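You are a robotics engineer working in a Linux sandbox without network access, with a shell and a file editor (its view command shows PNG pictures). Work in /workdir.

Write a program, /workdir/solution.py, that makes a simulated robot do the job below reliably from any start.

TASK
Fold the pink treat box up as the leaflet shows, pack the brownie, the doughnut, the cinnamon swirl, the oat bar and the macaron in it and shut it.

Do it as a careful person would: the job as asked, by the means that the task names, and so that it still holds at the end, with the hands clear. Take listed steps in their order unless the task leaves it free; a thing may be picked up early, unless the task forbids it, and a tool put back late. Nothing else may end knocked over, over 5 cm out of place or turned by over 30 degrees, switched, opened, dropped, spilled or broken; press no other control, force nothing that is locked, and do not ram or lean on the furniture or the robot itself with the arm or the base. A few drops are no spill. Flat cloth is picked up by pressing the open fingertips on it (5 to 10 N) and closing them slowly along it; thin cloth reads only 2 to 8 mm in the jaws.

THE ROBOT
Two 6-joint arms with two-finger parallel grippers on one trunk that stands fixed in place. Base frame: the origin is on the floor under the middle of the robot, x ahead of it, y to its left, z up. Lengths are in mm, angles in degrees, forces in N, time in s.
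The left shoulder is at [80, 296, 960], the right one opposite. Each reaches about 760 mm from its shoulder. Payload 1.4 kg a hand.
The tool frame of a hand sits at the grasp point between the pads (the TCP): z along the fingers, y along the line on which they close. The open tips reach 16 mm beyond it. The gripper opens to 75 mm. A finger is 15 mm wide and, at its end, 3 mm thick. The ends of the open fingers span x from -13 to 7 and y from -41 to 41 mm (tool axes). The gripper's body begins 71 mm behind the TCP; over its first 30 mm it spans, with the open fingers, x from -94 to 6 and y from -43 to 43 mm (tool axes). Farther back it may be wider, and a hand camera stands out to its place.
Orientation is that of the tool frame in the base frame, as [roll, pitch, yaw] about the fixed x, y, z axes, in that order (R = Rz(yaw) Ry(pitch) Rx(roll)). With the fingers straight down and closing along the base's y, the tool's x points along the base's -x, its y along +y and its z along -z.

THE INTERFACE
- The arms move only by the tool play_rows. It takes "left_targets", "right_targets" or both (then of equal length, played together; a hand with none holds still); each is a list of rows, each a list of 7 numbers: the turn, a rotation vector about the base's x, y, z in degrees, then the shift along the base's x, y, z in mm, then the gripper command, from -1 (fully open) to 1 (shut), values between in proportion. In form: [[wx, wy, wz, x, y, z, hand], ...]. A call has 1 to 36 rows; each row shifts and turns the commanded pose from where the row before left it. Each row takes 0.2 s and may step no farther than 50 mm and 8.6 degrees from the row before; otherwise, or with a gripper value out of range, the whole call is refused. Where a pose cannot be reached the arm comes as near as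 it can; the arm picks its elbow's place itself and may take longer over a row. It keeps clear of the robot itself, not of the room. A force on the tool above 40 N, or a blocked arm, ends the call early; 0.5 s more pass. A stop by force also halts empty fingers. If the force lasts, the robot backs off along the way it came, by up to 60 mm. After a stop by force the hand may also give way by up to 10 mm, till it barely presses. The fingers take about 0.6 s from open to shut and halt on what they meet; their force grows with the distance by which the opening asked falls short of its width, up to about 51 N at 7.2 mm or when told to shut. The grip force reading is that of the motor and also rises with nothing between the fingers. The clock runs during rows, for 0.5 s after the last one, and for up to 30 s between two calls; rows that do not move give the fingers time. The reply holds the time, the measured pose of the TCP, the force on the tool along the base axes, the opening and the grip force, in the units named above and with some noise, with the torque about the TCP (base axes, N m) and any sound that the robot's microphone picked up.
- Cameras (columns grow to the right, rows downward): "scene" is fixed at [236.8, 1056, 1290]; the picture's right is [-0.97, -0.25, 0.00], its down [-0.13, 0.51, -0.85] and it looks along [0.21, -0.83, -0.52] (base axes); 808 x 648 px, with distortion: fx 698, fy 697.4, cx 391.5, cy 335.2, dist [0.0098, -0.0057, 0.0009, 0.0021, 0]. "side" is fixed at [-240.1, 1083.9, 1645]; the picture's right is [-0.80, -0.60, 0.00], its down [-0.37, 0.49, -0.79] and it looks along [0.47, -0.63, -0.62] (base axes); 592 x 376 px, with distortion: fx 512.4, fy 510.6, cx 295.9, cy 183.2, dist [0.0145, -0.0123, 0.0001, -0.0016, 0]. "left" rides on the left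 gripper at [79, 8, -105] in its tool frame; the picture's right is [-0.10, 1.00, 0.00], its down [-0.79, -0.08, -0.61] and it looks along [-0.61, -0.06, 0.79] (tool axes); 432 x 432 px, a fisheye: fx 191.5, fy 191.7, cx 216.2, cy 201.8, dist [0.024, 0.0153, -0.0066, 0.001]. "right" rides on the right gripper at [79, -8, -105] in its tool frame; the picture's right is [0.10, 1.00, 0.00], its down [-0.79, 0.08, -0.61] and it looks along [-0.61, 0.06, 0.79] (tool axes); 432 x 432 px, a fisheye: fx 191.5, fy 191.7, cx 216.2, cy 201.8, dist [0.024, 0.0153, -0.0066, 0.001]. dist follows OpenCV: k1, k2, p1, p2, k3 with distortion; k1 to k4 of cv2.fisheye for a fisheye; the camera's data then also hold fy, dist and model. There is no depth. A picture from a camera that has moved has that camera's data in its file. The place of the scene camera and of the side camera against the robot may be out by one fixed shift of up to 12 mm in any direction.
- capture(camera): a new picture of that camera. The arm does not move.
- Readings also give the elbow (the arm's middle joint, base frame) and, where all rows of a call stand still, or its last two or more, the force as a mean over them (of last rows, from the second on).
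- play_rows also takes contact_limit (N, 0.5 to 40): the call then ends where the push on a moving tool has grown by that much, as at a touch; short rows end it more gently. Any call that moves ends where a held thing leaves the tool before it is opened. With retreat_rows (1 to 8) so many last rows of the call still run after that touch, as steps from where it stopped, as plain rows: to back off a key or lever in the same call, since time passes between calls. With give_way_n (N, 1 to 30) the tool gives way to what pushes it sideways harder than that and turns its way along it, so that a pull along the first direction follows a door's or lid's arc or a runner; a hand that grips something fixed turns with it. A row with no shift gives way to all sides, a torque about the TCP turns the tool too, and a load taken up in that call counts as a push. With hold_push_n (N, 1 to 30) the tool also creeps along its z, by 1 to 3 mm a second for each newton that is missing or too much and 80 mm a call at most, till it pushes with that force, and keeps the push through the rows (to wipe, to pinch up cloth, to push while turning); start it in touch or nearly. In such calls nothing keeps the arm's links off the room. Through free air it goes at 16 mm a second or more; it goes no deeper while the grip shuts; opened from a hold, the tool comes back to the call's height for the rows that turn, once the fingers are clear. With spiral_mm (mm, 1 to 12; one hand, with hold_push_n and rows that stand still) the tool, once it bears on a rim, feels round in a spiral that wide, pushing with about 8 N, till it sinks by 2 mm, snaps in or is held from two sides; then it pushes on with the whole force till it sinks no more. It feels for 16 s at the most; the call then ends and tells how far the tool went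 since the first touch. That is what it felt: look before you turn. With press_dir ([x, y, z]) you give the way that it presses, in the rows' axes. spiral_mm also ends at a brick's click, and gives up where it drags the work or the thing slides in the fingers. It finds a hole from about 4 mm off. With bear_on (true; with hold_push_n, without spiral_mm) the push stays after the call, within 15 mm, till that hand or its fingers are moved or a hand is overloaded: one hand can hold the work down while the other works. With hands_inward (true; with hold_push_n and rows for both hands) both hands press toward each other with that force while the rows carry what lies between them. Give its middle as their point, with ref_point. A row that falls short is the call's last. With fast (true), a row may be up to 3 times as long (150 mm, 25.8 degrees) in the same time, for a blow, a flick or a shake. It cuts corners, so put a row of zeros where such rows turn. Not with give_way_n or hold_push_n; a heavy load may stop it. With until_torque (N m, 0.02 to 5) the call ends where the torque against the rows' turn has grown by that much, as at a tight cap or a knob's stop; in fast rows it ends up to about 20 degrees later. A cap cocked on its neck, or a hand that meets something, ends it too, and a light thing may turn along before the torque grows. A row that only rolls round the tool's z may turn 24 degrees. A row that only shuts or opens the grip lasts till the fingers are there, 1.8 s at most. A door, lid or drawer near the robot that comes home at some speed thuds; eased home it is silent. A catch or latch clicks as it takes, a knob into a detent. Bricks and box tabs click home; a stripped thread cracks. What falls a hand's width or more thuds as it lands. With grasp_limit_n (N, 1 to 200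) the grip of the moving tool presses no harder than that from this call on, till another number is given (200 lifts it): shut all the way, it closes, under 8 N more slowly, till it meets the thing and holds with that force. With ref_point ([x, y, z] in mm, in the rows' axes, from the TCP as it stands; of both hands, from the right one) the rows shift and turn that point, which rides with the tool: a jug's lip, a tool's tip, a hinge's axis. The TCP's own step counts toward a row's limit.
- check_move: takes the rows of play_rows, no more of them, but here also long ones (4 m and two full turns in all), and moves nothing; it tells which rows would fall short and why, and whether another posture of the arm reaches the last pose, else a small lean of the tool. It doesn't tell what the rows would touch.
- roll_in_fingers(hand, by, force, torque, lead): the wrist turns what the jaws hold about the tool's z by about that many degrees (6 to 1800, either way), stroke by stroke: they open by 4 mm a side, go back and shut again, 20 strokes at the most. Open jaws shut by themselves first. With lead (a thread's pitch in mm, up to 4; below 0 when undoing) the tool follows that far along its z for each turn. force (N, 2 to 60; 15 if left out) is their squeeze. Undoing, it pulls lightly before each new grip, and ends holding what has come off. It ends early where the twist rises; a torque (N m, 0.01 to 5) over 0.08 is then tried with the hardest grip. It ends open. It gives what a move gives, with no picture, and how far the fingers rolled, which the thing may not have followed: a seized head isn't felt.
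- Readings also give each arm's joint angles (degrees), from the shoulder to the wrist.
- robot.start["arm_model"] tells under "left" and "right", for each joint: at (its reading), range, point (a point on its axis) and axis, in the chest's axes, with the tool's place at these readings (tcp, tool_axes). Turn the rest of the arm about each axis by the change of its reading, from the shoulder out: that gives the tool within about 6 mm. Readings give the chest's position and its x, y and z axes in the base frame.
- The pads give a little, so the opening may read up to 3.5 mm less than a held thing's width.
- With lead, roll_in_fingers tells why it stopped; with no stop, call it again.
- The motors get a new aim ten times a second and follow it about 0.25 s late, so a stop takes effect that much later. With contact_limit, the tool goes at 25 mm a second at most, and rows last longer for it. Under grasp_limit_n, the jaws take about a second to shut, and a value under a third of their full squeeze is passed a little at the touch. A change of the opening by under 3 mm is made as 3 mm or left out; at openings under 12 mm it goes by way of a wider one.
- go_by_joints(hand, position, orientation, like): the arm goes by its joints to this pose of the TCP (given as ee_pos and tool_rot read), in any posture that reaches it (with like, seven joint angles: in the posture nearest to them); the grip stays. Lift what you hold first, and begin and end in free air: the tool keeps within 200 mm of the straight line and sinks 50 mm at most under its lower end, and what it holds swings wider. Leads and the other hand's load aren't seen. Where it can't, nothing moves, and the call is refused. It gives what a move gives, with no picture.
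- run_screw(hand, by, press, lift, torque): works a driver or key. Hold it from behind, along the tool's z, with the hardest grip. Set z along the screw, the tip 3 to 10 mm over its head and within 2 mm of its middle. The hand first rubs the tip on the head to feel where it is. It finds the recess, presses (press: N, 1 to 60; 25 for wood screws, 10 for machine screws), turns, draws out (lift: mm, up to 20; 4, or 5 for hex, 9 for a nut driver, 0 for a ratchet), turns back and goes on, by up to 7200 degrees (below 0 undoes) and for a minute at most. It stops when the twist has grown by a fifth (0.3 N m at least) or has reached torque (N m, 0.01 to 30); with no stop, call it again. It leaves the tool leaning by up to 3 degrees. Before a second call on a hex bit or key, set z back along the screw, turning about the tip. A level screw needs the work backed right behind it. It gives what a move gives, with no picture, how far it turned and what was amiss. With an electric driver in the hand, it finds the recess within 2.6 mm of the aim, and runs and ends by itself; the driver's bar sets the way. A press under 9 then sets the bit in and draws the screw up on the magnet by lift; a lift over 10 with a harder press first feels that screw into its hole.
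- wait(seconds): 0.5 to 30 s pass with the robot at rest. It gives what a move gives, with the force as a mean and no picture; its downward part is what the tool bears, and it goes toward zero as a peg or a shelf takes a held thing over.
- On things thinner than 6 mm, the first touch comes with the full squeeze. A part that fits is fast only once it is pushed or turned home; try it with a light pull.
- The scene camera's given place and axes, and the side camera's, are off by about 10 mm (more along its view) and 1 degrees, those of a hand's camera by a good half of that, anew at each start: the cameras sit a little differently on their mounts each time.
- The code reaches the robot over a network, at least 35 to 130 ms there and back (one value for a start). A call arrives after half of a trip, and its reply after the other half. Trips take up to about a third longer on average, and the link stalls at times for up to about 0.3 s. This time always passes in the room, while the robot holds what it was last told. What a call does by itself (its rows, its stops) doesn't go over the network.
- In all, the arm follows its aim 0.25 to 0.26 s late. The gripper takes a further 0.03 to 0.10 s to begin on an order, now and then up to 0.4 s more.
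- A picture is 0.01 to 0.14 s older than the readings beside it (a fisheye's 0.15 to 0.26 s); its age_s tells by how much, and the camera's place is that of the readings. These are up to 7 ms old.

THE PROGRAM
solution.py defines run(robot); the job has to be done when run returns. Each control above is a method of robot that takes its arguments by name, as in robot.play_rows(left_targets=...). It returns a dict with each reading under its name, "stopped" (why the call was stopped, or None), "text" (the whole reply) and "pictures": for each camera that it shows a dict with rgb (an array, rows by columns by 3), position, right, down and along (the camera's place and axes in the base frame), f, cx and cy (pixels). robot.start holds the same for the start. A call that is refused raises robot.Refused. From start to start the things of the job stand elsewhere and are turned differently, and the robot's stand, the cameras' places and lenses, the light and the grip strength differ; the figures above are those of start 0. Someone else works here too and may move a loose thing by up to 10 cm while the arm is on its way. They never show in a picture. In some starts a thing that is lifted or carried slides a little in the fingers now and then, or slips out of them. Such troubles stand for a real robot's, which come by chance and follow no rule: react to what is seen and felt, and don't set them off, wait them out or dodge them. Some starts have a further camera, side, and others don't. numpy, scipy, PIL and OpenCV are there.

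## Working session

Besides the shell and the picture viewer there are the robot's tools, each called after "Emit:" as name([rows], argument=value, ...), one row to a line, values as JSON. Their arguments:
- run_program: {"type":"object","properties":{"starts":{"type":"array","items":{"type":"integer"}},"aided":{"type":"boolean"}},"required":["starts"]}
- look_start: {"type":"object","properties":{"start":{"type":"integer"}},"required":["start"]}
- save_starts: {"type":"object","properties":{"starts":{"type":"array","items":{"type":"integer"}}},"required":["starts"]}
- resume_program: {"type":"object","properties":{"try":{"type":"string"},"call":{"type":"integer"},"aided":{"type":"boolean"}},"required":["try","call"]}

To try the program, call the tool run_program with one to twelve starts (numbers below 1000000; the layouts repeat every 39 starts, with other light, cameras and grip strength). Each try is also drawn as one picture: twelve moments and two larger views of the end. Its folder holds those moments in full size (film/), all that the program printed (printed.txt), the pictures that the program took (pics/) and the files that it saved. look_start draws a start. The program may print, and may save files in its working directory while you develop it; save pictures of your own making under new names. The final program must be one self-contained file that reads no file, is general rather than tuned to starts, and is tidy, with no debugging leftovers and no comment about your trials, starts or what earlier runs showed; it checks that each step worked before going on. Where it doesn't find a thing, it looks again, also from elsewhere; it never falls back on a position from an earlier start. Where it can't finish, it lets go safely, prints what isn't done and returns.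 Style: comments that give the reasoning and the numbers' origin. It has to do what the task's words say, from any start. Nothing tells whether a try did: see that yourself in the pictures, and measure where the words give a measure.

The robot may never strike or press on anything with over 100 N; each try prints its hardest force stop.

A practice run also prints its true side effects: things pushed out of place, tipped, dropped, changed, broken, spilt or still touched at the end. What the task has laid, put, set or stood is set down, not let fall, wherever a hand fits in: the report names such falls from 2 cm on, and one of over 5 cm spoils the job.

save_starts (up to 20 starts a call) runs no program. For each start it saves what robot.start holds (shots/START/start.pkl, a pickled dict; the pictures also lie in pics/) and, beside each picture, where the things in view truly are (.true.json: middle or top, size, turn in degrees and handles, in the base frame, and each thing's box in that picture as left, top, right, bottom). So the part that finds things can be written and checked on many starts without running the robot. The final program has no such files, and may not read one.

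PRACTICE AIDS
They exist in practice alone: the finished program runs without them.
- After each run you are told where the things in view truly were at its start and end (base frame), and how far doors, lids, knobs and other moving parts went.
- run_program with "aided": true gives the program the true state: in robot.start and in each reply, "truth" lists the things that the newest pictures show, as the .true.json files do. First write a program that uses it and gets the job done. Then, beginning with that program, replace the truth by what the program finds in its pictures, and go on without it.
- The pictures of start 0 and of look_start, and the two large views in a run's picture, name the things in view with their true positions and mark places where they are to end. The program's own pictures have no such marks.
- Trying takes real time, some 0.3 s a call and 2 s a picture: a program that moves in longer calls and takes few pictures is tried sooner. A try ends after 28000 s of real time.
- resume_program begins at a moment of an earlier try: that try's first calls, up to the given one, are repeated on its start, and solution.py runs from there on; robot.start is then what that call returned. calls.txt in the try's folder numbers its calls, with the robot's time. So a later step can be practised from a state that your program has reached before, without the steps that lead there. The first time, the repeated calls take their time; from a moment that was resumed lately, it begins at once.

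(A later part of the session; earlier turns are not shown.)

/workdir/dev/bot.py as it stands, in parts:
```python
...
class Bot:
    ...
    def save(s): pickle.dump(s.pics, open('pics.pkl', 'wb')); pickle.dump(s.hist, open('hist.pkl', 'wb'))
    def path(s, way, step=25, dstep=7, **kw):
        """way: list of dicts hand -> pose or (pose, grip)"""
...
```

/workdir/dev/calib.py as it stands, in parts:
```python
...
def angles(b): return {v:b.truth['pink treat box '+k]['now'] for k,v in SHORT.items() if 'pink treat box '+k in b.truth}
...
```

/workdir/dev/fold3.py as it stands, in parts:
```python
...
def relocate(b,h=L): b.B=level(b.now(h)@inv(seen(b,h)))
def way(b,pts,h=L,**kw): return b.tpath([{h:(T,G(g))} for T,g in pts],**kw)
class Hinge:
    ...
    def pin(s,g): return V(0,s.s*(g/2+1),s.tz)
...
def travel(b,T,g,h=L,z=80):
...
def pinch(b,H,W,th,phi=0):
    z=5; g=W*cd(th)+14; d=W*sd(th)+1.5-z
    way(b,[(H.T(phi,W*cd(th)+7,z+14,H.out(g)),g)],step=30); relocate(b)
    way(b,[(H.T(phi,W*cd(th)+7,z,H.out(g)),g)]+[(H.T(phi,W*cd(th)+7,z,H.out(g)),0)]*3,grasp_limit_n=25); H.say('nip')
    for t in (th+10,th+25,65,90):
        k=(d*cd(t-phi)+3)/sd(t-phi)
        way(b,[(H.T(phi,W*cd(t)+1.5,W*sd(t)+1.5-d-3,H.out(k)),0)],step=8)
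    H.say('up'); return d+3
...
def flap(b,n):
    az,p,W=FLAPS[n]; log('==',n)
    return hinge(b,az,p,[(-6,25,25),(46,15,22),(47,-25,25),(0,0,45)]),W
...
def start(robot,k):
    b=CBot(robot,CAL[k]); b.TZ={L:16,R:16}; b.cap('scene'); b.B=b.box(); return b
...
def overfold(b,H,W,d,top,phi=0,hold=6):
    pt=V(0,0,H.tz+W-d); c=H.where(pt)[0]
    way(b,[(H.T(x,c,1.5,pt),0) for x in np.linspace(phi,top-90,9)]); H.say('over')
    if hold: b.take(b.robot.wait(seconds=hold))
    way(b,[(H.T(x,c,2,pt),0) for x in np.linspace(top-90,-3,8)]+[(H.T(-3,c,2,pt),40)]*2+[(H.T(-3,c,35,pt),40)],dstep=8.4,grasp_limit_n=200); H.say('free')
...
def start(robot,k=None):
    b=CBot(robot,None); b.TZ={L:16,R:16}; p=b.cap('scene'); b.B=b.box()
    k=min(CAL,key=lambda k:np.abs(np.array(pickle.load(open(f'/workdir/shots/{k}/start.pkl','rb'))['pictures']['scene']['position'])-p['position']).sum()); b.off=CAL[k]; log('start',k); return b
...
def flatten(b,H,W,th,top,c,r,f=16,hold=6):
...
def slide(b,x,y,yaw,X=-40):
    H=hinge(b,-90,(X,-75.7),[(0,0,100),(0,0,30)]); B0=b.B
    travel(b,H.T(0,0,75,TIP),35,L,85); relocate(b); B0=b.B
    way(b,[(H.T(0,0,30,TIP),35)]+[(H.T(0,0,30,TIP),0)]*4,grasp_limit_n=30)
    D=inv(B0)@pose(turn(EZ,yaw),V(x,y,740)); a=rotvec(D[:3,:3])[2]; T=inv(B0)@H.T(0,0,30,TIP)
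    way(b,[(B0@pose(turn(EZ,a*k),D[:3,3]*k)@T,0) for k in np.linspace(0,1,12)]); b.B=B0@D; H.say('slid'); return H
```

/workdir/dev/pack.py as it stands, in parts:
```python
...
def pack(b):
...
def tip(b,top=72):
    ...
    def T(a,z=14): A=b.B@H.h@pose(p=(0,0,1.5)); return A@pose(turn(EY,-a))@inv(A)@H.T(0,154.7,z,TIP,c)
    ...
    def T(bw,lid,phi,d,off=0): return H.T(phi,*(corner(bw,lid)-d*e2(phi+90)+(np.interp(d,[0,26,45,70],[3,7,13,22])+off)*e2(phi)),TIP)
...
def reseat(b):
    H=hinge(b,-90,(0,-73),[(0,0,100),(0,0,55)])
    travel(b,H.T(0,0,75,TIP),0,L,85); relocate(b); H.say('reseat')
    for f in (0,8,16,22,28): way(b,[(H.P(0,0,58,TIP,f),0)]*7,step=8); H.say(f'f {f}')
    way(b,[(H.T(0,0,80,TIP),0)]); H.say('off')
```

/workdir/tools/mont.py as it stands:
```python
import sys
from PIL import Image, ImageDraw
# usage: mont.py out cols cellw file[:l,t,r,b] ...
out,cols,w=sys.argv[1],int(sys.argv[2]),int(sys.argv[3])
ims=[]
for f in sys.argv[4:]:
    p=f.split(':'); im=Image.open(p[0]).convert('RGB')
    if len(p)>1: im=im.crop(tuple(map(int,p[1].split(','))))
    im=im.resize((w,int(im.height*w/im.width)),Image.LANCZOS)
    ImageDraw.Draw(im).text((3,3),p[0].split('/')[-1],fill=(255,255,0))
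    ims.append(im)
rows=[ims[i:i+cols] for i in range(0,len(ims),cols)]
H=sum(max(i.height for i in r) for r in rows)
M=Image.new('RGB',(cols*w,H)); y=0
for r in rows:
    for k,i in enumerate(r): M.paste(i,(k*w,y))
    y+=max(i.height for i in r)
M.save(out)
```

```bash
cd /workdir && cat dev/calib.py dev/fold3.py
```

```text
from model import *
from bot import *
from scipy.optimize import least_squares
def solve_cal(h, pics):
    D=[]
    for p in pics:
        B=true_box(p); CB,m=fit_camera(p,inv(cam_pose(p))@B,{})
        D.append((ik(h,p['meas'][h])[0],B@inv(CB),inv(p['meas'][h])@cam_pose(p)))
    def res(x):
        o=[]
        for q,C,M in D:
            Cp=pose(p=x[6:9])@fk(h,q+x[:6])[0]@pose(p=x[9:12])@M@twist(np.r_[x[12:15],0,0,0])
            o+=[*(rotvec(C[:3,:3]@Cp[:3,:3].T)/.3),*(C[:3,3]-Cp[:3,3])]
        return np.r_[o,x/V(1,1,1,3,3,3,8,8,8,5,5,5,.5,.5,.5)]
    r=least_squares(res,np.zeros(15),loss='soft_l1')
    return r.x, r.fun[:-15].reshape(-1,6), np.sqrt(np.diag(np.linalg.inv(r.jac.T@r.jac)))
def mount(b,p):
    h=p['cam']; x=b.off[h]
    return pose(p=x[9:12])@inv(p['meas'][h])@cam_pose(p)@twist(np.r_[x[12:15],0,0,0])
def angles(b): return {v:b.truth['pink treat box '+k]['now'] for k,v in SHORT.items() if 'pink treat box '+k in b.truth}
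def seen(b,h='left'):
    """tool pose in the blank's frame, from the hand camera"""
    p=b.cap(h); M=mount(b,p)
    CB,m=fit_camera(p,inv(b.now(h)@M)@b.box(),angles(b),(8,5,3,3))
    return inv(M@CB)
def level(T,z=740): return pose(turn(EZ,np.degrees(np.arctan2(T[1,0],T[0,0]))),V(T[0,3],T[1,3],z))
def calibrate(robot,both=True):
    b=Bot(robot); C=pose(p=b.box()[:3,3])
    for yaw,lean,tw,p in [(0,0,0,(-20,30,150)),(80,0,0,(0,-40,110)),(80,30,0,(40,40,80)),(0,30,90,(0,120,80)),(0,30,-90,(0,-50,80)),(-80,25,180,(-20,60,90)),(-90,25,0,(60,80,80)),(-90,0,0,(0,20,50))]:
        b.go('left',C@at(ori(yaw,lean,tw),p),step=40); b.take(robot.wait(seconds=.5)); b.cap('left')
    if not both:
        c,e,s=solve_cal('left',b.pics); log('CAL',c.round(2).tolist(),np.abs(e).max(0)); b.__class__=CBot; b.off={'left':c,'right':np.zeros(15)}; return b
    b.go('left',at(ori(0),(330,420,950)),step=40); home=b.cmd['right']
    for yaw,lean,tw,p in [(50,0,0,(-40,-230,130)),(110,0,0,(0,-220,110)),(60,25,60,(0,-120,110)),(100,25,0,(30,-190,90)),(10,25,130,(-70,-130,90)),(60,35,60,(-40,-40,40))]:
        b.go('right',C@at(ori(yaw,lean,tw),p),step=40); b.take(robot.wait(seconds=.5)); b.cap('right')
    b.go('right',home,step=40); cal={}
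    for h in MOUNT:
        cal[h],e,s=solve_cal(h,[p for p in b.pics if p['cam']==h]); log(h,cal[h].round(2).tolist(),np.abs(e).max(0))
    b.__class__=CBot; b.off=cal
    return b
from calib import *
L='left'; R='right'
sd=lambda d:np.sin(np.radians(d)); cd=lambda d:np.cos(np.radians(d))
gap=lambda b,h=L: b.r[h+'_finger_gap']
KQ=np.radians(V(400,380,420,15,14.3,11))
def load(T,pt,F,h=L):
    q=ik(h,T)[0]; return fk(h,q+jac(h,q,pt)[:3].T@F*.0573/KQ)[0]
def relocate(b,h=L): b.B=level(b.now(h)@inv(seen(b,h)))
def way(b,pts,h=L,**kw): return b.tpath([{h:(T,G(g))} for T,g in pts],**kw)
class Hinge:
    def __init__(s,b,az,p,sg,hand=L): s.b=b; s.h=pose(turn(EZ,az),V(*p,0)); s.s=sg; s.hand=hand; s.tz=b.TZ[hand]
    def pin(s,g): return V(0,s.s*(g/2+1),s.tz)
    def out(s,g): return V(0,-s.s*g/2,s.tz)
    def T(s,phi,u,z,pt,cant=0): return s.b.B@s.h@at(turn(EY,-phi)@turn(EX,cant)@ori(90*s.s),(u,0,z),pt)
    def P(s,phi,u,z,pt,fz,fu=0): return load(s.T(phi,u,z-.2*fz,pt),pt,(s.b.B@s.h)[:3,:3]@V(fu,0,-fz),s.hand)
    def where(s,pt): return app(inv(s.b.B@s.h)@s.b.now(s.hand),pt)
    def say(s,tag):
        b=s.b; h=s.hand; g=gap(b,h); M=(b.B@s.h)[:3,:3].T
        log(f"{b.r['time']:.0f} {tag}: pin{s.where(s.pin(g))} out{s.where(s.out(g))[::2]} F{(M@b.r[h+'_ft_force'])[::2]} g{g}/{b.r[h+'_gripper_force']}",b.state())
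def hinge(b,az,p,keys,hand=L):
    Hs=[Hinge(b,az,p,s,hand) for s in (1,-1)]
    m=[min(ik(hand,H.T(k[0],k[1],k[2],TIP,*k[3:]))[1] for k in keys) for H in Hs]
    if max(m)<5: log('margins',np.array(m))
    return Hs[int(np.argmax(m))]
def hover(h,T,z):
    """tips straight above, at height z, leaning no more than the reach needs"""
    p=app(T,TIP); p[2]=max(p[2],740+z); v=T[:3,2]; az=np.degrees(np.arctan2(*(p-MOUNT[h])[1::-1]))
    U=turn(np.cross(v,-EZ)+1e-9,np.degrees(np.arccos(np.clip(-v[2],-1,1))))@T[:3,:3]
    c=[at(turn(V(sd(az),-cd(az),0),l)@turn(EZ,y)@U,p) for l in range(0,61,5) for y in (0,-8,8,-16,16,-30,30)]
    return next((T for T in c if ik(h,T)[1]>9),max(c,key=lambda T:ik(h,T)[1]))
def travel(b,T,g,h=L,z=80):
    A=b.aim(h); up=hover(h,A,z); pts=[]
    Q=[ik(h,X)[0] for X in (A,up,hover(h,T,z),T)]
    for i,(q0,q1) in enumerate(zip(Q,Q[1:])):
        n=int(np.abs(q1-q0).max()/7.5)+1; p0,p1=(app(fk(h,q)[0],TIP) for q in (q0,q1))
        for k in np.arange(1,n+1)/n:
            X=fk(h,q0+(q1-q0)*k)[0]; d=p0+(p1-p0)*k-app(X,TIP)
            X=pose(p=d if i!=1 else (0,0,max(0,d[2])))@X
            pts.append((fk(h,np.clip(ik(h,X)[0],np.minimum(LO+4,Q[3]),np.maximum(HI-4,Q[3])))[0],g if i else gap(b,h)))
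    way(b,pts,h,step=45,dstep=8.4,grasp_limit_n=200)
def letgo(b,H,phi):
    g=gap(b); c,_,z=H.where(H.pin(g)); z=max(3,z); g1=min(g+8,75); g2=min(g+20,75)
    way(b,[(H.P(phi,c,z,H.pin(g),4),g+3),(H.P(phi,c,z,H.pin(g1),2),g1),(H.T(phi,c,z+1,H.pin(g1+6)),g1+6),(H.T(phi,c-3,z+5,H.pin(g2)),g2),(H.T(phi,c-5,z+12,H.pin(g2)),g2)],step=12); H.say('let go')
def stroke(b,H,W,top,n,f=18,clear=5):
    g=min(75,W+5+clear); o=H.out(g)
    travel(b,H.T(-6,W+clear,25,o),g,z=H.clear); relocate(b); H.clear=30
    way(b,[(H.T(-6,W+clear,4,o),g),(H.T(-6,W+clear,-.7,o),g),(H.T(-6,W-6,-.7,o),g)],step=6)
    u=H.where(o)[0]; b.B=b.B@H.h@pose(p=(min(0,u-W+.5),0,0))@inv(H.h)
    way(b,[(H.P(-3.5,W-1,0,o,f*k,-3),g) for k in (.3,.7,1)],step=6)
    c=H.where(H.pin(g))[0]
    way(b,[(H.P(-2.5,c+3,3,H.pin(g-3),f,-3),g-25)]*3,dstep=2,grasp_limit_n=n); H.say('bite')
    p=H.pin(gap(b)); c=H.where(p)[0]
    way(b,[(H.P(x,c,3,p,f*(1-max(0,x-30)/50),-3),g-25) for x in np.arange(0,top+1,3.5)],dstep=5); H.say('top')
    letgo(b,H,top)
def lift(b,H,W,n):
    H.clear=80; stroke(b,H,W,32,15)
    for i in range(2):
        stroke(b,H,W,46,20)
        if angles(b)[n]>17: break
def pinch(b,H,W,th,phi=0):
    z=5; g=W*cd(th)+14; d=W*sd(th)+1.5-z
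    way(b,[(H.T(phi,W*cd(th)+7,z+14,H.out(g)),g)],step=30); relocate(b)
    way(b,[(H.T(phi,W*cd(th)+7,z,H.out(g)),g)]+[(H.T(phi,W*cd(th)+7,z,H.out(g)),0)]*3,grasp_limit_n=25); H.say('nip')
    for t in (th+10,th+25,65,90):
        k=(d*cd(t-phi)+3)/sd(t-phi)
        way(b,[(H.T(phi,W*cd(t)+1.5,W*sd(t)+1.5-d-3,H.out(k)),0)],step=8)
    H.say('up'); return d+3
FLAPS={'IW':(-90,(0,-139),51.5),'RS':(0,(96.5,0),53.5),'LS':(180,(-96.5,0),53.5),'RW':(0,(92,215),45),'FL':(90,(0,280),44),'LW':(180,(-92,215),45)}
def flap(b,n):
    az,p,W=FLAPS[n]; log('==',n)
    return hinge(b,az,p,[(-6,25,25),(46,15,22),(47,-25,25),(0,0,45)]),W
def drag(b,n,x,y,yaw):
    sx=1 if n=='RS' else -1; A=angles(b); B1=pose(turn(EZ,yaw),V(x,y,740))
    def Tl(s,up=0): return frames(A)[n]@at(np.c_[V(0,s,0),np.cross(V(-sx,0,0),V(0,s,0)),V(-sx,0,0)],(sx*(150-25+up),0,1.5),V(-3,0,b.TZ[L]))
    m=[min(ik(L,B@Tl(s))[1] for B in (b.B,B1)) for s in (1,-1)]; s=(1,-1)[int(np.argmax(m))]; log('drag',np.array(m))
    travel(b,b.B@Tl(s,40),40); relocate(b)
    way(b,[(b.B@Tl(s),40)]+[(b.B@Tl(s),0)]*2,grasp_limit_n=25)
    D=inv(b.B)@B1; a=rotvec(D[:3,:3])[2]
    way(b,[(b.B@pose(turn(EZ,a*k),D[:3,3]*k)@Tl(s),0) for k in np.linspace(0,1,10)]+[(B1@Tl(s),40)]*2+[(B1@Tl(s,40),40)],grasp_limit_n=25); log(b.state()); relocate(b)
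def touch(b,h=L,p=(0,0)):
    az=np.degrees(np.arctan2(*(app(b.B,V(*p,0))-MOUNT[h])[1::-1])); M=inv(b.B)[:3,:3]@ori(az,0 if h==L else 12,az)
    travel(b,b.B@at(M,(*p,25)),0,h); relocate(b,h); way(b,[(b.B@at(M,(*p,z)),0) for z in (8,4,1,-1)],h)
    S=seen(b,h); log('tip',h,app(S,V(7,0,16))[2]-3+16,app(S,V(-13,0,16))[2]-3+16,b.r[h+'_ft_force'],app(inv(b.B)@b.now(h),TIP)[2]-3+16)
def start(robot,k):
    b=CBot(robot,CAL[k]); b.TZ={L:16,R:16}; b.cap('scene'); b.B=b.box(); return b
def cant(b,H,phi):
    C=(0,5,-5,10,-10,15,-15,20,-20,25,-25,30,-30); return max(C,key=lambda c:min(5,ik(H.hand,H.T(phi,-10,60,TIP,c))[1]))
e2=lambda a:V(cd(a),sd(a))
FLAPS['WT']=(-90,(0,-132.3),58.2)
def ear(b,n,top=155,f=10,hold=4):
    sx=1 if n[0]=='R' else -1; sy=1 if n[1]=='B' else -1; A=angles(b); S=n[0]+'S'
    def T(e,s,up=0,side=84):
        F=frames({S:84,n:e})[n]; M=np.c_[V(0,s,0),np.cross(V(-sx,0,0),V(0,s,0)),V(-sx,0,0)]
        return b.B@pose(p=(sx*40*(cd(side)-cd(84)),0,0))@F@at(M,(sx*(148.5-24+up),sy*(75.7+(51 if s*sy>0 else 40)),1.5),V(-3,0,b.TZ[L]))
    m=[min(ik(L,T(e,s))[1] for e in np.linspace(0,top,12)) for s in (1,-1)]; s=(1,-1)[int(np.argmax(m))]; log('==',n,np.array(m))
    travel(b,T(A.get(n,0),s,40,A[S]),40); relocate(b); A=angles(b); e0=A.get(n,0)
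    way(b,[(T(e0,s,0,A[S]),40)]+[(T(e0,s),0)]*5,grasp_limit_n=30)
    way(b,[(load(T(x,s),V(0,0,0),V(0,0,-np.interp(x,[20,90],[7,f]))),0) for x in np.linspace(e0,top,21)]+[(load(T(top,s),V(0,0,0),V(0,0,-f)),0)]*(5*hold),dstep=8.4); log(b.state())
    way(b,[(T(x,s),0) for x in np.linspace(top,88,9)]+[(T(88,s),30)]*2+[(T(88,s,35),30)],dstep=8.4); log(b.state())
def pin_base(b,p=(0,8),f=18):
    M=ori(0,25,-90)
    travel(b,b.B@at(M,(*p,40)),0); relocate(b)
    way(b,[(b.B@at(M,(*p,8)),0)]+[(load(b.B@at(M,(*p,3-.2*f*k)),TIP,V(0,0,-f*k)),0) for k in (0,.25,.5,.75,1)],step=12); b.rep('pin','l')
def front3(b,L1=60):
    H=hinge(b,-90,(0,-79),[(-35,120,5),(-35,-20,75),(0,0,15,20)],R); p=H.pin(0)
    travel(b,H.T(-35,125,40,p),0,R); relocate(b,R)
    way(b,[(H.T(-35,u,z,p),0) for u,z in ((122,7),(101,7),(92,22),(68,32))],R,step=10); H.say('under')
    way(b,[(H.T(-35,*(r*e2(a)+(0,1.5)),p),0) for a,r in ((35,74),(45,74),(55,75),(65,82),(75,90),(85,96),(92,98))],R); H.say('arc')
    for th,ab,r,phi,g in [(75,135,43,-30,0),(75,155,41,-20,20),(78,175,39,-10,60),(82,195,37,0,70)]:
        u,z=L1*e2(th)+(r+60-L1)*e2(ab)+(0,1.5)
        way(b,[(H.T(phi,u,z,H.pin(g),cant(b,H,phi)),g)],R,step=6,dstep=4); H.say(f'roll {ab} {u:.0f},{z:.0f}')
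    for i in range(14):
        g=gap(b,R); u,_,z=H.where(H.pin(g)); ab=180+np.degrees(np.arctan2(60-z,-u-2))
        if ab>242: break
        u,z=V(-2,60)+38*e2(ab+2); g=min(70,-u+25)
        way(b,[(load(H.T(0,u,z,H.pin(g),cant(b,H,0)),H.pin(g),(b.B@H.h)[:3,:3]@V(-sd(ab)*.4,0,cd(ab))*20,R),g)]*10,R,step=6,dstep=4); H.say(f'press {ab:.0f}')
    b.cap('scene')
    for z,g in [(22,28),(17,18),(17,8),(17,0)]:
        way(b,[(H.T(0,3-g/2-3*(g<10),z,TIP,cant(b,H,0)),g)]*6,R,step=6,dstep=4); H.say(f'shut {g}')
    b.cap('scene'); b.cap('left')
    way(b,[(H.T(0,-3,17,TIP,cant(b,H,0)),50)]*3+[(H.T(-10,-3,75,TIP,cant(b,H,0)),50)],R); H.say('off'); b.cap('scene')
def away(b):
    H=hinge(b,-90,(0,-79),[(-35,120,5),(-35,-20,75),(0,0,15,20)],R); c=cant(b,H,0)
    way(b,[(H.T(0,u,z,H.pin(75),c),75) for u,z in ((-30,35),(-38,55),(-32,75),(-20,95),(-10,125))],R,step=12); H.say('off')
    travel(b,at(ori(0),(330,-200,900)),75,R,130)
def overfold(b,H,W,d,top,phi=0,hold=6):
    pt=V(0,0,H.tz+W-d); c=H.where(pt)[0]
    way(b,[(H.T(x,c,1.5,pt),0) for x in np.linspace(phi,top-90,9)]); H.say('over')
    if hold: b.take(b.robot.wait(seconds=hold))
    way(b,[(H.T(x,c,2,pt),0) for x in np.linspace(top-90,-3,8)]+[(H.T(-3,c,2,pt),40)]*2+[(H.T(-3,c,35,pt),40)],dstep=8.4,grasp_limit_n=200); H.say('free')
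def side(b,n):
    H,W=flap(b,n); lift(b,H,W,n)
    d=pinch(b,H,W,angles(b)[n]); overfold(b,H,W,d,136)
def stroke2(b,H,W,top,n,f=20,g=75):
    o=H.out(g)
    travel(b,H.T(-6,W+5,25,o),g,z=H.clear); relocate(b); H.clear=30
    way(b,[(H.T(-6,W+5,4,o),g),(H.T(-6,W+5,-.7,o),g),(H.T(-6,W-6,-.7,o),g)],step=6)
    u=H.where(o)[0]; b.B=b.B@H.h@pose(p=(min(0,u-W+.5),0,0))@inv(H.h)
    way(b,[(H.P(-3.5,W-1,0,o,f*k,-3),g) for k in (.3,.7,1)],step=6)
    c=H.where(H.pin(g))[0]
    way(b,[(H.P(-2.5,c+1,3,H.pin(g-3),f,-6),g-25)]*3,dstep=2,grasp_limit_n=n); H.say('bite')
    p=H.pin(gap(b)); c=H.where(p)[0]
    way(b,[(H.P(x,c,3,p,f*(1-max(0,x-30)/50),-6),g-25) for x in np.arange(0,top+1,3.5)],dstep=5); H.say('top')
    letgo(b,H,top)
def toppress(b,X=85):
    H=hinge(b,-90,(0,-79),[(-35,120,5),(-35,-20,75),(0,0,15,20)],R); c=cant(b,H,0)
    way(b,[(H.T(0,-3,20,TIP,c),10.5)]*4,R); H.say('loose')
    M=turn(EY,15)@ori(-90,18,-90); p=V(-3,0,16)
    travel(b,b.B@at(M,(X,-74,75),p),0,L,90); relocate(b)
    for z,f in ((62,0),(59,4),(58,8),(57,12),(56,16),(55,20),(54,24),(53,28)):
        way(b,[(load(b.B@at(M,(X,-74,z),p),p,V(0,0,-f)),0)]*5,step=8); b.say(f'top {f}',L,b.B,p)
    b.cap('scene')
    way(b,[(b.B@at(M,(X,-74,80),p),0)]*3,step=8); H.say('off')
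    for g in (14,20,30): way(b,[(H.T(0,-3,20,TIP,c),g)]*3,R); H.say('open')
    b.cap('scene'); b.cap('right')
def palm(b):
    H=hinge(b,-90,(-55,-79),[(-35,120,5),(-35,-20,75),(0,0,15,20)],R); c=15; s=1
    way(b,[(H.T(0,-3,18,TIP,c),14)]*3+[(H.T(0,-3,18,TIP,c),0)]*3,R,step=8)
    b.by(L,(0,20,40)); b.by(L,(0,150,100)); relocate(b,R); H.say('slid')
    B0=b.B; T=inv(B0)@b.aim(R); Bk=lambda k:pose(p=(0,-110*k,0))@B0@pose(turn(EZ,-25*k))
    way(b,[(Bk(k)@T,0) for k in np.linspace(0,1,12)],R); b.cap('scene'); relocate(b,R); H.say('moved')
    way(b,[(H.T(0,-3,15,TIP,x),11) for x in np.linspace(c,0,6)],R); H.say('upright')
    for c,z in ((-13,12),(-15,12),(-17,11),(-18,9),(-19,7),(-20,5),(-21,3),(-22,1),(-23,-1),(-24,-3),(-25,-5)):
        way(b,[(H.T(0,-3,z,TIP,s*c),11)]*4,R,step=6,dstep=4); H.say(f'cant {c} {np.array(b.r["right_ft_torque"])} {rotvec((inv(H.T(0,0,0,TIP))@b.now(R))[:3,:3])}')
        if b.r['right_ft_force'][2]>29: break
    b.cap('scene'); b.take(b.robot.wait(seconds=3)); H.say('held')
    way(b,[(H.T(0,-3,18,TIP,-15*s),11)]+[(H.T(0,-3,18,TIP,-15*s),25)]*3,R); H.say('open'); b.cap('scene')
def start(robot,k=None):
    b=CBot(robot,None); b.TZ={L:16,R:16}; p=b.cap('scene'); b.B=b.box()
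    k=min(CAL,key=lambda k:np.abs(np.array(pickle.load(open(f'/workdir/shots/{k}/start.pkl','rb'))['pictures']['scene']['position'])-p['position']).sum()); b.off=CAL[k]; log('start',k); return b
def push_over(b,H,W,th,top,lean,f=16,hold=4):
    """pin behind the hinge, the other pad pushes the flap's edge over"""
    c=W*cd(th)+8-75; p=H.pin(75)
    way(b,[(H.T(0,c,25,p),75)]); relocate(b)
    way(b,[(H.T(1,c,8,p),75)]+[(H.P(2,c,3,p,f*k),75) for k in (0,.4,.7,1)],step=12); H.say('pin')
    c=H.where(p)[0]
    def st(a):
        phi=2+(lean-2)*min(1,(a-th)/(min(top,110)-th)); g=min(75,(W*e2(a)+1.5*e2(a-90)-(c,1.5))@e2(phi)-1-3)
        return H.P(phi,c,3,H.pin(g),f),g
    for A in np.linspace(th,top,18).reshape(3,6): way(b,[st(a) for a in A],grasp_limit_n=18); H.say(f'push {A[-1]:.0f}')
    b.take(b.robot.wait(seconds=hold)); b.cap('scene')
    way(b,[(H.P(x,c,3,p,f*k),75) for x,k in zip(np.linspace(lean,0,12),np.linspace(.5,0,12))]+[(H.T(0,c,15,p),75)]); H.say('rest')
def inner(b):
    H,W=flap(b,'IW'); lift(b,H,W,'IW')
    d=pinch(b,H,W,angles(b)['IW']); overfold(b,H,W,d,150)
def fwall(b):
    H=hinge(b,-90,(-10,-79),[(-6,25,25),(55,0,3)]); H.clear=90; log('== FW')
    stroke(b,H,62,46,20,clear=10); push_over(b,H,61,angles(b)['FW'],94,40)
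def roll(b,X=-40):
    H=hinge(b,-90,(X,-79),[(0,0,100),(0,0,15,-25)]); log('== roll')
    travel(b,H.T(0,0,115,H.pin(75)),75,L,110); relocate(b)
    A=angles(b); u,_,z=app(inv(H.h)@frames(A)['IW'],V(0,-139-42,0)); log(u,z)
    way(b,[(H.T(0,u,z+5,H.pin(75)),75)],step=8)
    for k in (.33,.66,1): way(b,[(H.T(0,*(V(u,z)*(1-k)+k*V(-44,56)),H.pin(75)),75)],step=6); H.say(f'on {k}')
    relocate(b)
    for i in range(10):
        g=gap(b); u,_,z=H.where(H.pin(g)); ab=180+np.degrees(np.arctan2(60-z,-u-2))
        if ab>238: break
        u,z=V(-2,60)+38*e2(ab+2); g=-u+8
        way(b,[(load(H.T(0,u,z,H.pin(g)),H.pin(g),(b.B@H.h)[:3,:3]@V(-sd(ab)*.2,0,cd(ab))*20),g)]*8,step=6,dstep=4); H.say(f'press {ab:.0f}')
    way(b,[(H.T(0,3-g/2,z,TIP),g) for z,g in [(22,24),(18,18),(15,12),(15,11),(15,11)]]); H.say('shut'); b.cap('scene')
    palmpress(b,H)
def palmpress(b,H):
    for c,z in ((-13,12),(-16,12),(-18,9),(-19,7),(-20,5),(-21,3),(-22,1),(-23,-1),(-24,-3),(-25,-5)):
        way(b,[(H.T(0,-3,z,TIP,c),11)]*4,step=6,dstep=4); H.say(f'cant {c} {np.array(b.r["left_ft_torque"])}')
        if b.r['left_ft_force'][2]>28: break
    b.cap('scene'); b.take(b.robot.wait(seconds=3)); H.say('held')
    way(b,[(H.T(0,-3,15,TIP,-10),11)]+[(H.T(0,-3,15,TIP,-10),25)]*3); H.say('open'); b.cap('scene')
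def roll(b,X=-53,dl=5):
    H=hinge(b,-90,(X,-79),[(0,0,100),(0,0,15,-25)]); log('== roll')
    def T(fw,ab,g=56,up=0,f=0,du=0):
        pt=V(0,-H.s*g/2,H.tz-11+up); u,z=60*e2(fw)+(du,1.5)-1.5*e2(ab)
        return H.P(ab-180+dl,u,z,pt,f)
    A=angles(b); fw=A['FW']; ab=fw+A['WT']+A['IW']
    travel(b,T(fw,ab,up=30),75,L,110); relocate(b)
    way(b,[(T(fw,ab),75)]+[(T(fw,ab),0)]*5,step=10,grasp_limit_n=20); H.say('grip')
    for x in (((fw+63)/2,(ab+167)/2,0,-2),(63,167,0,-5),(72,178,1,-8),(80,186,3,-9),(84,189,14,-9),(90,189,14,-13),(90,180,14,-14),(90,168,14,-14)):
        way(b,[(T(*x[:2],f=x[2],du=x[3]),0)],step=6,dstep=5); H.say(f'carry {x[0]:.0f}')
    relocate(b); b.cap('scene'); H.say('there')
    for ab in (178,190,200):
        way(b,[(T(90,ab,f=14,du=-6),0)]*2,step=6,dstep=4); H.say(f'tilt {ab}')
    for phi,z in ((12,40),(0,35),(0,30),(0,25),(0,20),(0,16),(0,14)):
        g=max(9,gap(b)-8); way(b,[(H.P(phi,0,56,V(0,-H.s*g/2,H.tz-(56-z)/cd(phi)),6),0)]*2,step=6,dstep=4); H.say(f'down {z}')
    b.cap('scene'); palmpress(b,H)
def down(b,H):
    for z in (46,41,36,30,24,18,14):
        g=np.sqrt(54.6**2-min(45,48-z)**2); g=min(g,gap(b))
        way(b,[(H.P(0,2,z,H.out(g),16),0)]*6,step=4,dstep=4,grasp_limit_n=24); H.say(f'down {z}')
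    for g in np.linspace(gap(b),10,5)[1:]:
        way(b,[(H.P(0,1,12,H.out(g),4),g)]*5,step=6,grasp_limit_n=200); H.say(f'shut {g:.0f}')
    b.cap('scene'); palmpress(b,H)
def flatten(b,H,W,th,top,c,r,f=16,hold=6):
    p=H.pin(75)
    way(b,[(H.T(0,0,W+15,TIP),75),(H.T(0,c,W+15,p),75)]); relocate(b)
    way(b,[(H.T(1,c,8,p),75)]+[(H.P(2,c,3,p,f*k),75) for k in (0,.4,.7,1)],step=12); H.say('pin')
    c=H.where(p)[0]
    def st(a):
        tip=r*e2(a)+1.5*e2(a-90)-(c,1.5); edge=tip+(W-r)*e2(a); phi=np.degrees(np.arctan2(tip[1],tip[0]))*min(1,.1+(a-th)/40)
        g=min(75,min(tip@e2(phi),edge@e2(phi))-2)
        return load(H.P(phi,c,3,H.pin(g),f),H.out(g),V(0,0,min(0,7*cd(a)))),g
    for A in np.linspace(th,top,24).reshape(4,6): way(b,[st(a) for a in A],grasp_limit_n=18); H.say(f'push {A[-1]:.0f}')
    b.take(b.robot.wait(seconds=hold)); b.cap('scene')
    way(b,[st(a) for a in np.linspace(top,75,16)]+[(H.P(2,c,3,p,f*k),75) for k in (.6,.3,0)]+[(H.T(0,c,W+15,p),75)]); H.say('rest')
def crease(b,n,over,top,c,r):
    H,W=flap(b,n); lift(b,H,W,n)
    d=pinch(b,H,W,angles(b)[n]); overfold(b,H,W,d,over,hold=2); b.cap('scene'); b.cap(L)
    flatten(b,H,W,angles(b)[n],top,c,r)
def slide(b,x,y,yaw,X=-40):
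    H=hinge(b,-90,(X,-75.7),[(0,0,100),(0,0,30)]); B0=b.B
    travel(b,H.T(0,0,75,TIP),35,L,85); relocate(b); B0=b.B
    way(b,[(H.T(0,0,30,TIP),35)]+[(H.T(0,0,30,TIP),0)]*4,grasp_limit_n=30)
    D=inv(B0)@pose(turn(EZ,yaw),V(x,y,740)); a=rotvec(D[:3,:3])[2]; T=inv(B0)@H.T(0,0,30,TIP)
    way(b,[(B0@pose(turn(EZ,a*k),D[:3,3]*k)@T,0) for k in np.linspace(0,1,12)]); b.B=B0@D; H.say('slid'); return H
```

```bash
cd /workdir && cat dev/pack.py dev/exp_click.py; cat tools/lg.sh tools/last.sh
```

```text
from fold3 import *
TREATS={'cinnamon swirl':((27,),22,(52,38)),'doughnut':((26,),23,(-53,38)),'macaron':((21.5,),24,(-1,44)),'oat bar':((37.5,20),22,(34,-22)),'brownie':((25,25),28,(-45,-22))}
PAD=V(-3,0,6)
def finger_points(g):
    P=[(x,s*(g/2+t),16-h) for h in range(0,81,8) for s in (1,-1) for t in (0,np.interp(h,[0,26,45,70],[3,7,13,22])) for x in np.linspace(7,-np.interp(h,[0,25,45,60,70],[12,26,42,62,94]),5)]
    return np.array(P+[(x,y,-71) for x in (-94,-44,6) for y in (-43,0,43)]+[(x,y,-85) for x in (60,95) for y in (-25,25)])
def solid(P,half,height):
    d=np.c_[np.hypot(P[:,0],P[:,1])-half[0] if len(half)==1 else np.abs(P[:,:2])-half,P[:,2]-height]
    return (np.linalg.norm(np.maximum(d,0),axis=1)+np.minimum(d.max(1),0)).min()
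def rim(P):
    d=np.c_[np.minimum(95-np.abs(P[:,0]),72.5-np.abs(P[:,1]-1.7)),P[:,2]-57]
    return (np.linalg.norm(np.maximum(d,0),axis=1)+np.minimum(d.max(1),0)).min()
def plan(n,S,B):
    half,hg,slot=TREATS[n]; w=2*half[-1]; step={1:15,2:90 if half[0]==half[-1] else 180}[len(half)]
    others=[(inv(S[k]),*TREATS[k][:2]) for k in S if k!=n]; best=None
    for h in MOUNT:
        for lean in (-8,0,12,22,30,38,46):
            g=at(ori(0,lean,0),(0,0,3.5+10*(cd(lean)+abs(sd(lean)))),PAD); out=[]
            for base,F,box in ((S[n],finger_points(min(75,w+20)),0),(B@pose(p=(*slot,3)),finger_points(w+7),1)):
                c=[]
                for yaw in range(0,360,step):
                    T=base@pose(turn(EZ,yaw))@g; m=min(ik(h,pose(p=(0,0,z))@T)[1] for z in (0,70))
                    if m<2 or min(body(h,T),body(h,up(T,70)))<3: continue
                    P=app(T,F); cl=min([solid(app(I,P),a,z) for I,a,z in others]+[rim(app(inv(B),P))+3 if box else 99])
                    c.append((min(cl,10)+min(m,12)/3,cl,m,T))
                if c: out.append(max(c,key=lambda x:x[0]))
            if len(out)==2:
                s=min(out[0][0],out[1][0])-abs(lean-22)/10-3*(h==L)
                if best is None or s>best[0]: best=(s,h,lean,*out)
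    return best
def up(T,z): return pose(p=(0,0,z))@T
HOME={L:at(ori(0),(300,430,960)),R:at(ori(0),(300,-400,930))}
def pack(b):
    last=L; travel(b,HOME[R],75,R,130)
    for n,(half,hg,slot) in TREATS.items():
        b.cap('scene'); b.B=b.box()
        S={k:pose(turn(EZ,b.truth[k]['yaw']),np.array(b.truth[k]['centre'])-(0,0,TREATS[k][1]/2)) for k in TREATS}
        if S[n][2,3]<748: continue
        s,h,lean,(_,c0,m0,A),(_,c1,m1,Z)=plan(n,S,b.B); w=2*half[-1]; g=min(75,w+20); log('==',n,h,lean,V(c0,m0,c1,m1))
        if h!=last: travel(b,HOME[last],75,last,130); last=h
        travel(b,up(A,65),g,h,85); b.cap(h)
        way(b,[(up(A,15),g),(A,g),(A,g)],h,step=15); way(b,[(A,0)]*6,h,grasp_limit_n=4); b.say('grip',h,S[n],PAD)
        way(b,[(up(A,60),0)],h,step=15); b.cap(h)
        q0,q1=(ik(h,T)[0] for T in (up(A,60),up(Z,68))); p0,p1=(app(T,PAD) for T in (up(A,60),up(Z,68))); k=np.linspace(0,1,int(max(abs(q1-q0).max()/7,np.linalg.norm(p1-p0)/30))+2)
        way(b,[(at(fk(h,q0+(q1-q0)*t)[0][:3,:3],p0+(p1-p0)*t,PAD),0) for t in k],h,step=35,dstep=8.4); b.say('over',h,b.B,PAD)
        Z=inv(b.B)@Z; relocate(b,h); Z=b.B@Z
        way(b,[(up(Z,z),0) for z in (68,12,5,0,-1)],h,step=15); b.say('down',h,b.B,PAD)
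        way(b,[(Z,w+7)]*3+[(pose(p=-30*Z[:3,2]*0+(0,0,75))@Z,w+7)],h,step=15); b.cap(h)
        log(n,app(inv(b.box()),b.truth[n]['centre']),b.truth[n]['yaw'])
    if last==R: travel(b,HOME[R],75,R,130)
def tip(b,top=72):
    best=[]
    for X in (-55,):
      for s in (1,-1):
        for c in (0,10,20,30,40):
            H=Hinge(b,-90,(X,79),s); T=H.T(0,154.7,28,TIP,c); A=b.B@H.h@pose(p=(0,0,1.5))
            best.append((min(15,*[ik(L,A@pose(turn(EY,-a))@inv(A)@T)[1] for a in np.linspace(0,top,7)])-c/20,X,s,c))
    m,X,s,c=max(best); log('== tip',m,X,s,c); H=Hinge(b,-90,(X,79),s)
    def T(a,z=14): A=b.B@H.h@pose(p=(0,0,1.5)); return A@pose(turn(EY,-a))@inv(A)@H.T(0,154.7,z,TIP,c)
    travel(b,T(0,75),35,L,85); relocate(b)
    way(b,[(T(0),35)]+[(T(0),0)]*5,grasp_limit_n=40); H.say('grip')
    for A in np.linspace(0,top,15).reshape(3,5): way(b,[(T(a),0) for a in A]); H.say(f'tip {A[-1]:.0f}')
    b.cap('scene'); b.take(b.robot.wait(seconds=4))
    way(b,[(T(a),0) for a in np.linspace(top,0,15)]+[(T(0),35)]*3+[(T(0,80),35)]); H.say('rest'); b.cap('scene')

def shut(b):
    H=hinge(b,90,(0,79),[(-20,150,70),(-20,10,180),(25,-30,150),(0,-130,56)]); A=angles(b); log('== shut')
    def corner(bw,lid): return V(0,1.5)+53.2*e2(bw)+149.3*e2(bw+lid)+1.5*e2(bw+lid-90)
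    def T(bw,lid,phi,d,off=0): return H.T(phi,*(corner(bw,lid)-d*e2(phi+90)+(np.interp(d,[0,26,45,70],[3,7,13,22])+off)*e2(phi)),TIP)
    bw=A['BW']; travel(b,T(bw,0,-15,40,15),0,L,190); relocate(b)
    for X in np.linspace(0,1,12).reshape(3,4): way(b,[(T(bw+(90-bw)*k,0,-15,40-22*k),0) for k in X],step=15); H.say('raise')
    b.cap('scene')
    way(b,[(T(90,0,phi,18),0) for phi in np.linspace(-15,25,7)]); H.say('wedge')
    for X in np.linspace(0,1,12).reshape(4,3): way(b,[(T(90,45*k,25,18+30*k),0) for k in X],step=15); H.say('break'); b.cap(L)
    b.cap('scene')
    for lid in (50,55,60,65,70,75,80,85,90,92):
        k=(lid-45)/45; way(b,[(H.T(25-25*k,*(V(0,54.7)+(100+25*k)*e2(90+lid)+3*e2(lid)),TIP),0)],step=8); H.say(f'lid {lid}')
        if b.r['left_ft_force'][2]>12: break
    b.cap('scene'); b.cap(L); b.take(b.robot.wait(seconds=3))
    b.by(L,(0,0,15)); H.say('up'); b.by(L,(0,0,60)); H.say('up'); b.cap('scene'); b.cap(L)

def body(h,T):
    c=app(T,V(79,0,-105)); P=app(T,[(x,y,-60) for x in (0,-85) for y in (-55,55)])
    return min(np.hypot(max(0,c[0]-158),max(0,c[2]-832))-36,np.hypot(*(c-MOUNT[h])[:2])-95,(P[:,0]-178+.6*np.maximum(0,P[:,2]-875)).min())
def shut(b):
    M=ori(90,45,90); p=V(-12,0,16); S=lambda d,z: b.B@at(M,(0,-80.5-d,z),p)
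    travel(b,S(15,40),60,R,90); relocate(b,R); way(b,[(S(0,35),60)],R)
    H=hinge(b,90,(0,79),[(-20,150,70),(-40,10,160),(-40,0,100),(0,-130,56)]); A=angles(b); log('== shut')
    def T(bw,phi,d,off=0): return H.T(phi,*(V(0,1.5)+202.5*e2(bw)+1.5*e2(bw-90)-d*e2(phi+90)+(np.interp(d,[0,26,45,70],[3,7,13,22])+off)*e2(phi)),TIP)
    def U(lid,r,phi,off=0): return H.T(phi,*(V(0,54.7)+r*e2(90+lid)+(3+off)*e2(lid)),TIP)
    bw=A['BW']; travel(b,T(bw,-20,40,15),0,L,150); relocate(b)
    way(b,[(T(bw+(75-bw)*k,-20-20*k,40-10*k),0) for k in np.linspace(0,1,10)]+[(U(0,115,-40),0)],step=20); H.say('raise')
    way(b,[(U(x,115-x,-40),0) for x in (5,10,15,20,25,30)]); H.say('break'); b.cap(L)
    way(b,[(U(15,r,-40),0) for r in (80,60,40)],step=12); H.say('low'); relocate(b); b.cap('scene')
    for lid,r in ((25,40),(35,40),(45,42),(55,46),(65,52),(72,60),(78,70),(84,80),(90,90)):
        way(b,[(U(lid,r,-40+lid*.3,-2),0)],step=8); H.say(f'lid {lid}'); b.cap(L)
        if b.r['left_ft_force'][2]>12: break
    b.by(R,(0,-40,40)); travel(b,HOME[R],75,R,130)
    way(b,[(U(88,135,0),0)],step=10); H.say('front')
    for f in (4,8,12,16): way(b,[(load(U(90,135,0),TIP,V(0,0,-f)),0)]*4); H.say(f'press {f}')
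    b.cap('scene'); b.cap(L); b.take(b.robot.wait(seconds=3))
    way(b,[(U(84,135,0),0)],step=8); H.say('up'); b.by(L,(0,0,60)); H.say('up'); b.cap('scene'); b.cap(L)
def reseat(b):
    H=hinge(b,-90,(0,-73),[(0,0,100),(0,0,55)])
    travel(b,H.T(0,0,75,TIP),0,L,85); relocate(b); H.say('reseat')
    for f in (0,8,16,22,28): way(b,[(H.P(0,0,58,TIP,f),0)]*7,step=8); H.say(f'f {f}')
    way(b,[(H.T(0,0,80,TIP),0)]); H.say('off')
import sys; sys.path.insert(0,'/workdir/dev')
from fold3 import *
def run(robot):
    b=start(robot); relocate(b)
    H=hinge(b,-90,(-53,-79),[(0,0,100),(0,0,15,-25)]); H.say('now')
    P=V(-95,0,-60); M=(b.B@H.h)[:3,:3]
    def T(f,fu=0,phi=0): return load(load(H.T(phi,-3,11-.2*f,TIP,-16),P,V(0,0,-f)),TIP,M@V(fu,0,0))
    for f in (0,8,16,22): way(b,[(T(f),11)]*4,step=6,dstep=4); H.say(f'f {f}')
    for fu in (2,4,6): way(b,[(T(22,fu),11)]*8,step=6,dstep=4); H.say(f'fu {fu}')
    for i in range(2): way(b,[(T(22,6),11)]*25,step=6,dstep=4); H.say(f'hold')
    for fu in (3,0,3,0): way(b,[(T(24,fu),11)]*8,step=6,dstep=4); H.say(f'24 fu {fu}')
    for f in (26,28,30,32): way(b,[(T(f,3),11)]*8,step=6,dstep=4); H.say(f'f {f}')
    b.cap('scene')
    way(b,[(H.T(0,-3,15,TIP,-10),11)]+[(H.T(0,-3,15,TIP,-10),20)]*3); H.say('open'); b.cap('scene'); b.save()
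#!/bin/bash
cd /workdir; d=$(ls -d runs/* | tail -1); tail -5 $d/printed.txt; cat $d/log.txt | sed -E "s/ (${1:-FW|IW|LFE|RFE})=[0-9]+//g; s/pin\[[^]]*\] //" | cut -c1-200
#!/bin/bash
# print log of last run; montage of the last N pictures matching filter: last.sh N width filter
cd /workdir; d=$(ls -d runs/* | tail -1); cut -c1-220 $d/log.txt | uniq -w 8; tail -5 $d/printed.txt; n=${1:-1}; python3 tools/mont.py out/a.png $(( n>4 ? 4 : n )) ${2:-640} $(ls $d/pics/*${3:-scene}*.png | tail -$n) 2>/dev/null
```

```bash
cd /workdir && cat > solution.py <<'E'
import sys; sys.path.insert(0,'/workdir/dev')
from pack import *
def run(robot):
    b=start(robot)
    H,W=flap(b,'LW'); way(b,[(H.T(40,-25,25,H.pin(75)),75),(H.T(0,-25,25,H.pin(75)),75)]); b.strict=1; relocate(b)
    d=pinch(b,H,W,angles(b)['LW']); overfold(b,H,W,d,125,hold=2)
    H=slide(b,390,170,0); way(b,[(H.T(0,0,30,TIP),35)]*3)
    H,W=flap(b,'LW'); travel(b,H.T(0,0,W+15,TIP),75); flatten(b,H,W,angles(b)['LW'],155,-42,22)
    H=slide(b,370,130,0); way(b,[(H.T(0,0,30,TIP),35)]*3)
    tip(b); reseat(b); pack(b)
    b.cap('scene'); b.save()
E
```

```text
(no output)
```

Emit:
resume_program(try="074_start33", call=260, aided=true)

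```text
start 33: the program ran to its end; ended at 757 s after 116 calls; force stops 0; side effects: none; picture: runs/075_start33/film.png
truly, at the start (base frame, mm): pink treat box middle [400.0, 278.0, 741.0], turned 7.0 degrees; brownie middle [222.0, -67.0, 766.0], turned -76.0 degrees; pink treat box inside top [400.0, 280.0, 743.0], turned 7.0 degrees; doughnut middle [305.0, -51.0, 763.0], turned -80.0 degrees; cinnamon swirl middle [389.0, -36.0, 763.0], turned -40.0 degrees; oat bar middle [263.0, -164.0, 763.0], turned 7.0 degrees; macaron middle [381.0, -142.0, 764.0], turned -80.0 degrees; pink treat box left front ear middle [292.0, 158.0, 741.0], turned to -0.0 degrees (shut 90.0, open 0.0); pink treat box wall top middle [418.0, 143.0, 741.0], turned to -0.0 degrees (shut 90.0, open 0.0); pink treat box front wall middle [414.0, 173.0, 741.0], turned to -0.0 degrees (shut 90.0, open 0.0); pink treat box inner wall middle [421.0, 114.0, 741.0], turned to -0.0 degrees (shut 90.0, open 0.0); pink treat box left side middle [278.0, 262.0, 741.0], turned to 0.0 degrees (shut 90.0, open 0.0); serving board middle [313.0, -106.0, 746.0], turned -80.0 degrees; pink treat box right front ear middle [536.0, 189.0, 741.0], turned to -0.0 degrees (shut 90.0, open 0.0); pink treat box left back ear middle [265.0, 366.0, 741.0], turned to 0.0 degrees (shut 90.0, open 0.0); pink treat box back wall middle [387.0, 383.0, 741.0], turned to -0.0 degrees (shut 90.0, open 0.0)
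truly, at the end (base frame, mm): pink treat box middle [505.0, 128.0, 741.0], turned 0.0 degrees; brownie middle [462.0, 118.0, 757.0], turned 179.0 degrees; pink treat box inside top [505.0, 130.0, 743.0], turned 0.0 degrees; doughnut middle [457.0, 170.0, 754.0], turned -110.0 degrees; cinnamon swirl middle [560.0, 171.0, 754.0], turned -75.0 degrees; oat bar middle [552.0, 107.0, 754.0], turned -180.0 degrees; macaron middle [508.0, 170.0, 755.0], turned -14.0 degrees; pink treat box left side middle [406.0, 128.0, 768.0], turned to 84.5 degrees (shut 90.0, open 0.0); pink treat box left front ear middle [436.0, 50.0, 771.0], turned to 84.4 degrees (shut 90.0, open 0.0); pink treat box inner wall middle [506.0, 36.0, 794.0], turned to 76.9 degrees (shut 90.0, open 0.0); pink treat box left back ear middle [435.0, 206.0, 771.0], turned to 84.9 degrees (shut 90.0, open 0.0); pink treat box front wall middle [506.0, 30.0, 760.0], turned to 45.0 degrees (shut 90.0, open 0.0); pink treat box wall top middle [506.0, 11.0, 783.0], turned to 39.9 degrees (shut 90.0, open 0.0); pink treat box right front ear middle [576.0, 50.0, 771.0], turned to 84.4 degrees (shut 90.0, open 0.0); pink treat box back wall middle [505.0, 233.0, 749.0], turned to 16.0 degrees (shut 90.0, open 0.0); pink treat box right side middle [604.0, 128.0, 768.0], turned to 84.5 degrees (shut 90.0, open 0.0)
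truly, parts that move: pink treat box left front ear turns from 90 (shut) to 0 (open) degrees: -0 at the start, -0 to 85 on the way, 84.4 at the end; pink treat box wall top turns from 90 (shut) to 0 (open) degrees: -0 at the start, -0 to 79.7 on the way, 39.9 at the end; pink treat box front wall turns from 90 (shut) to 0 (open) degrees: -0 at the start, -0 to 90.5 on the way, 45 at the end; pink treat box inner wall turns from 90 (shut) to 0 (open) degrees: -0 at the start, -0 to 120.6 on the way, 76.9 at the end; pink treat box left side turns from 90 (shut) to 0 (open) degrees: 0 at the start, 0 to 88.8 on the way, 84.5 at the end; pink treat box right front ear turns from 90 (shut) to 0 (open) degrees: -0 at the start, -0 to 90 on the way, 84.4 at the end; pink treat box left back ear turns from 90 (shut) to 0 (open) degrees: 0 at the start, 0 to 87.8 on the way, 84.9 at the end; pink treat box back wall turns from 90 (shut) to 0 (open) degrees: -0 at the start, -1.1 to 67.5 on the way, 16 at the end
```

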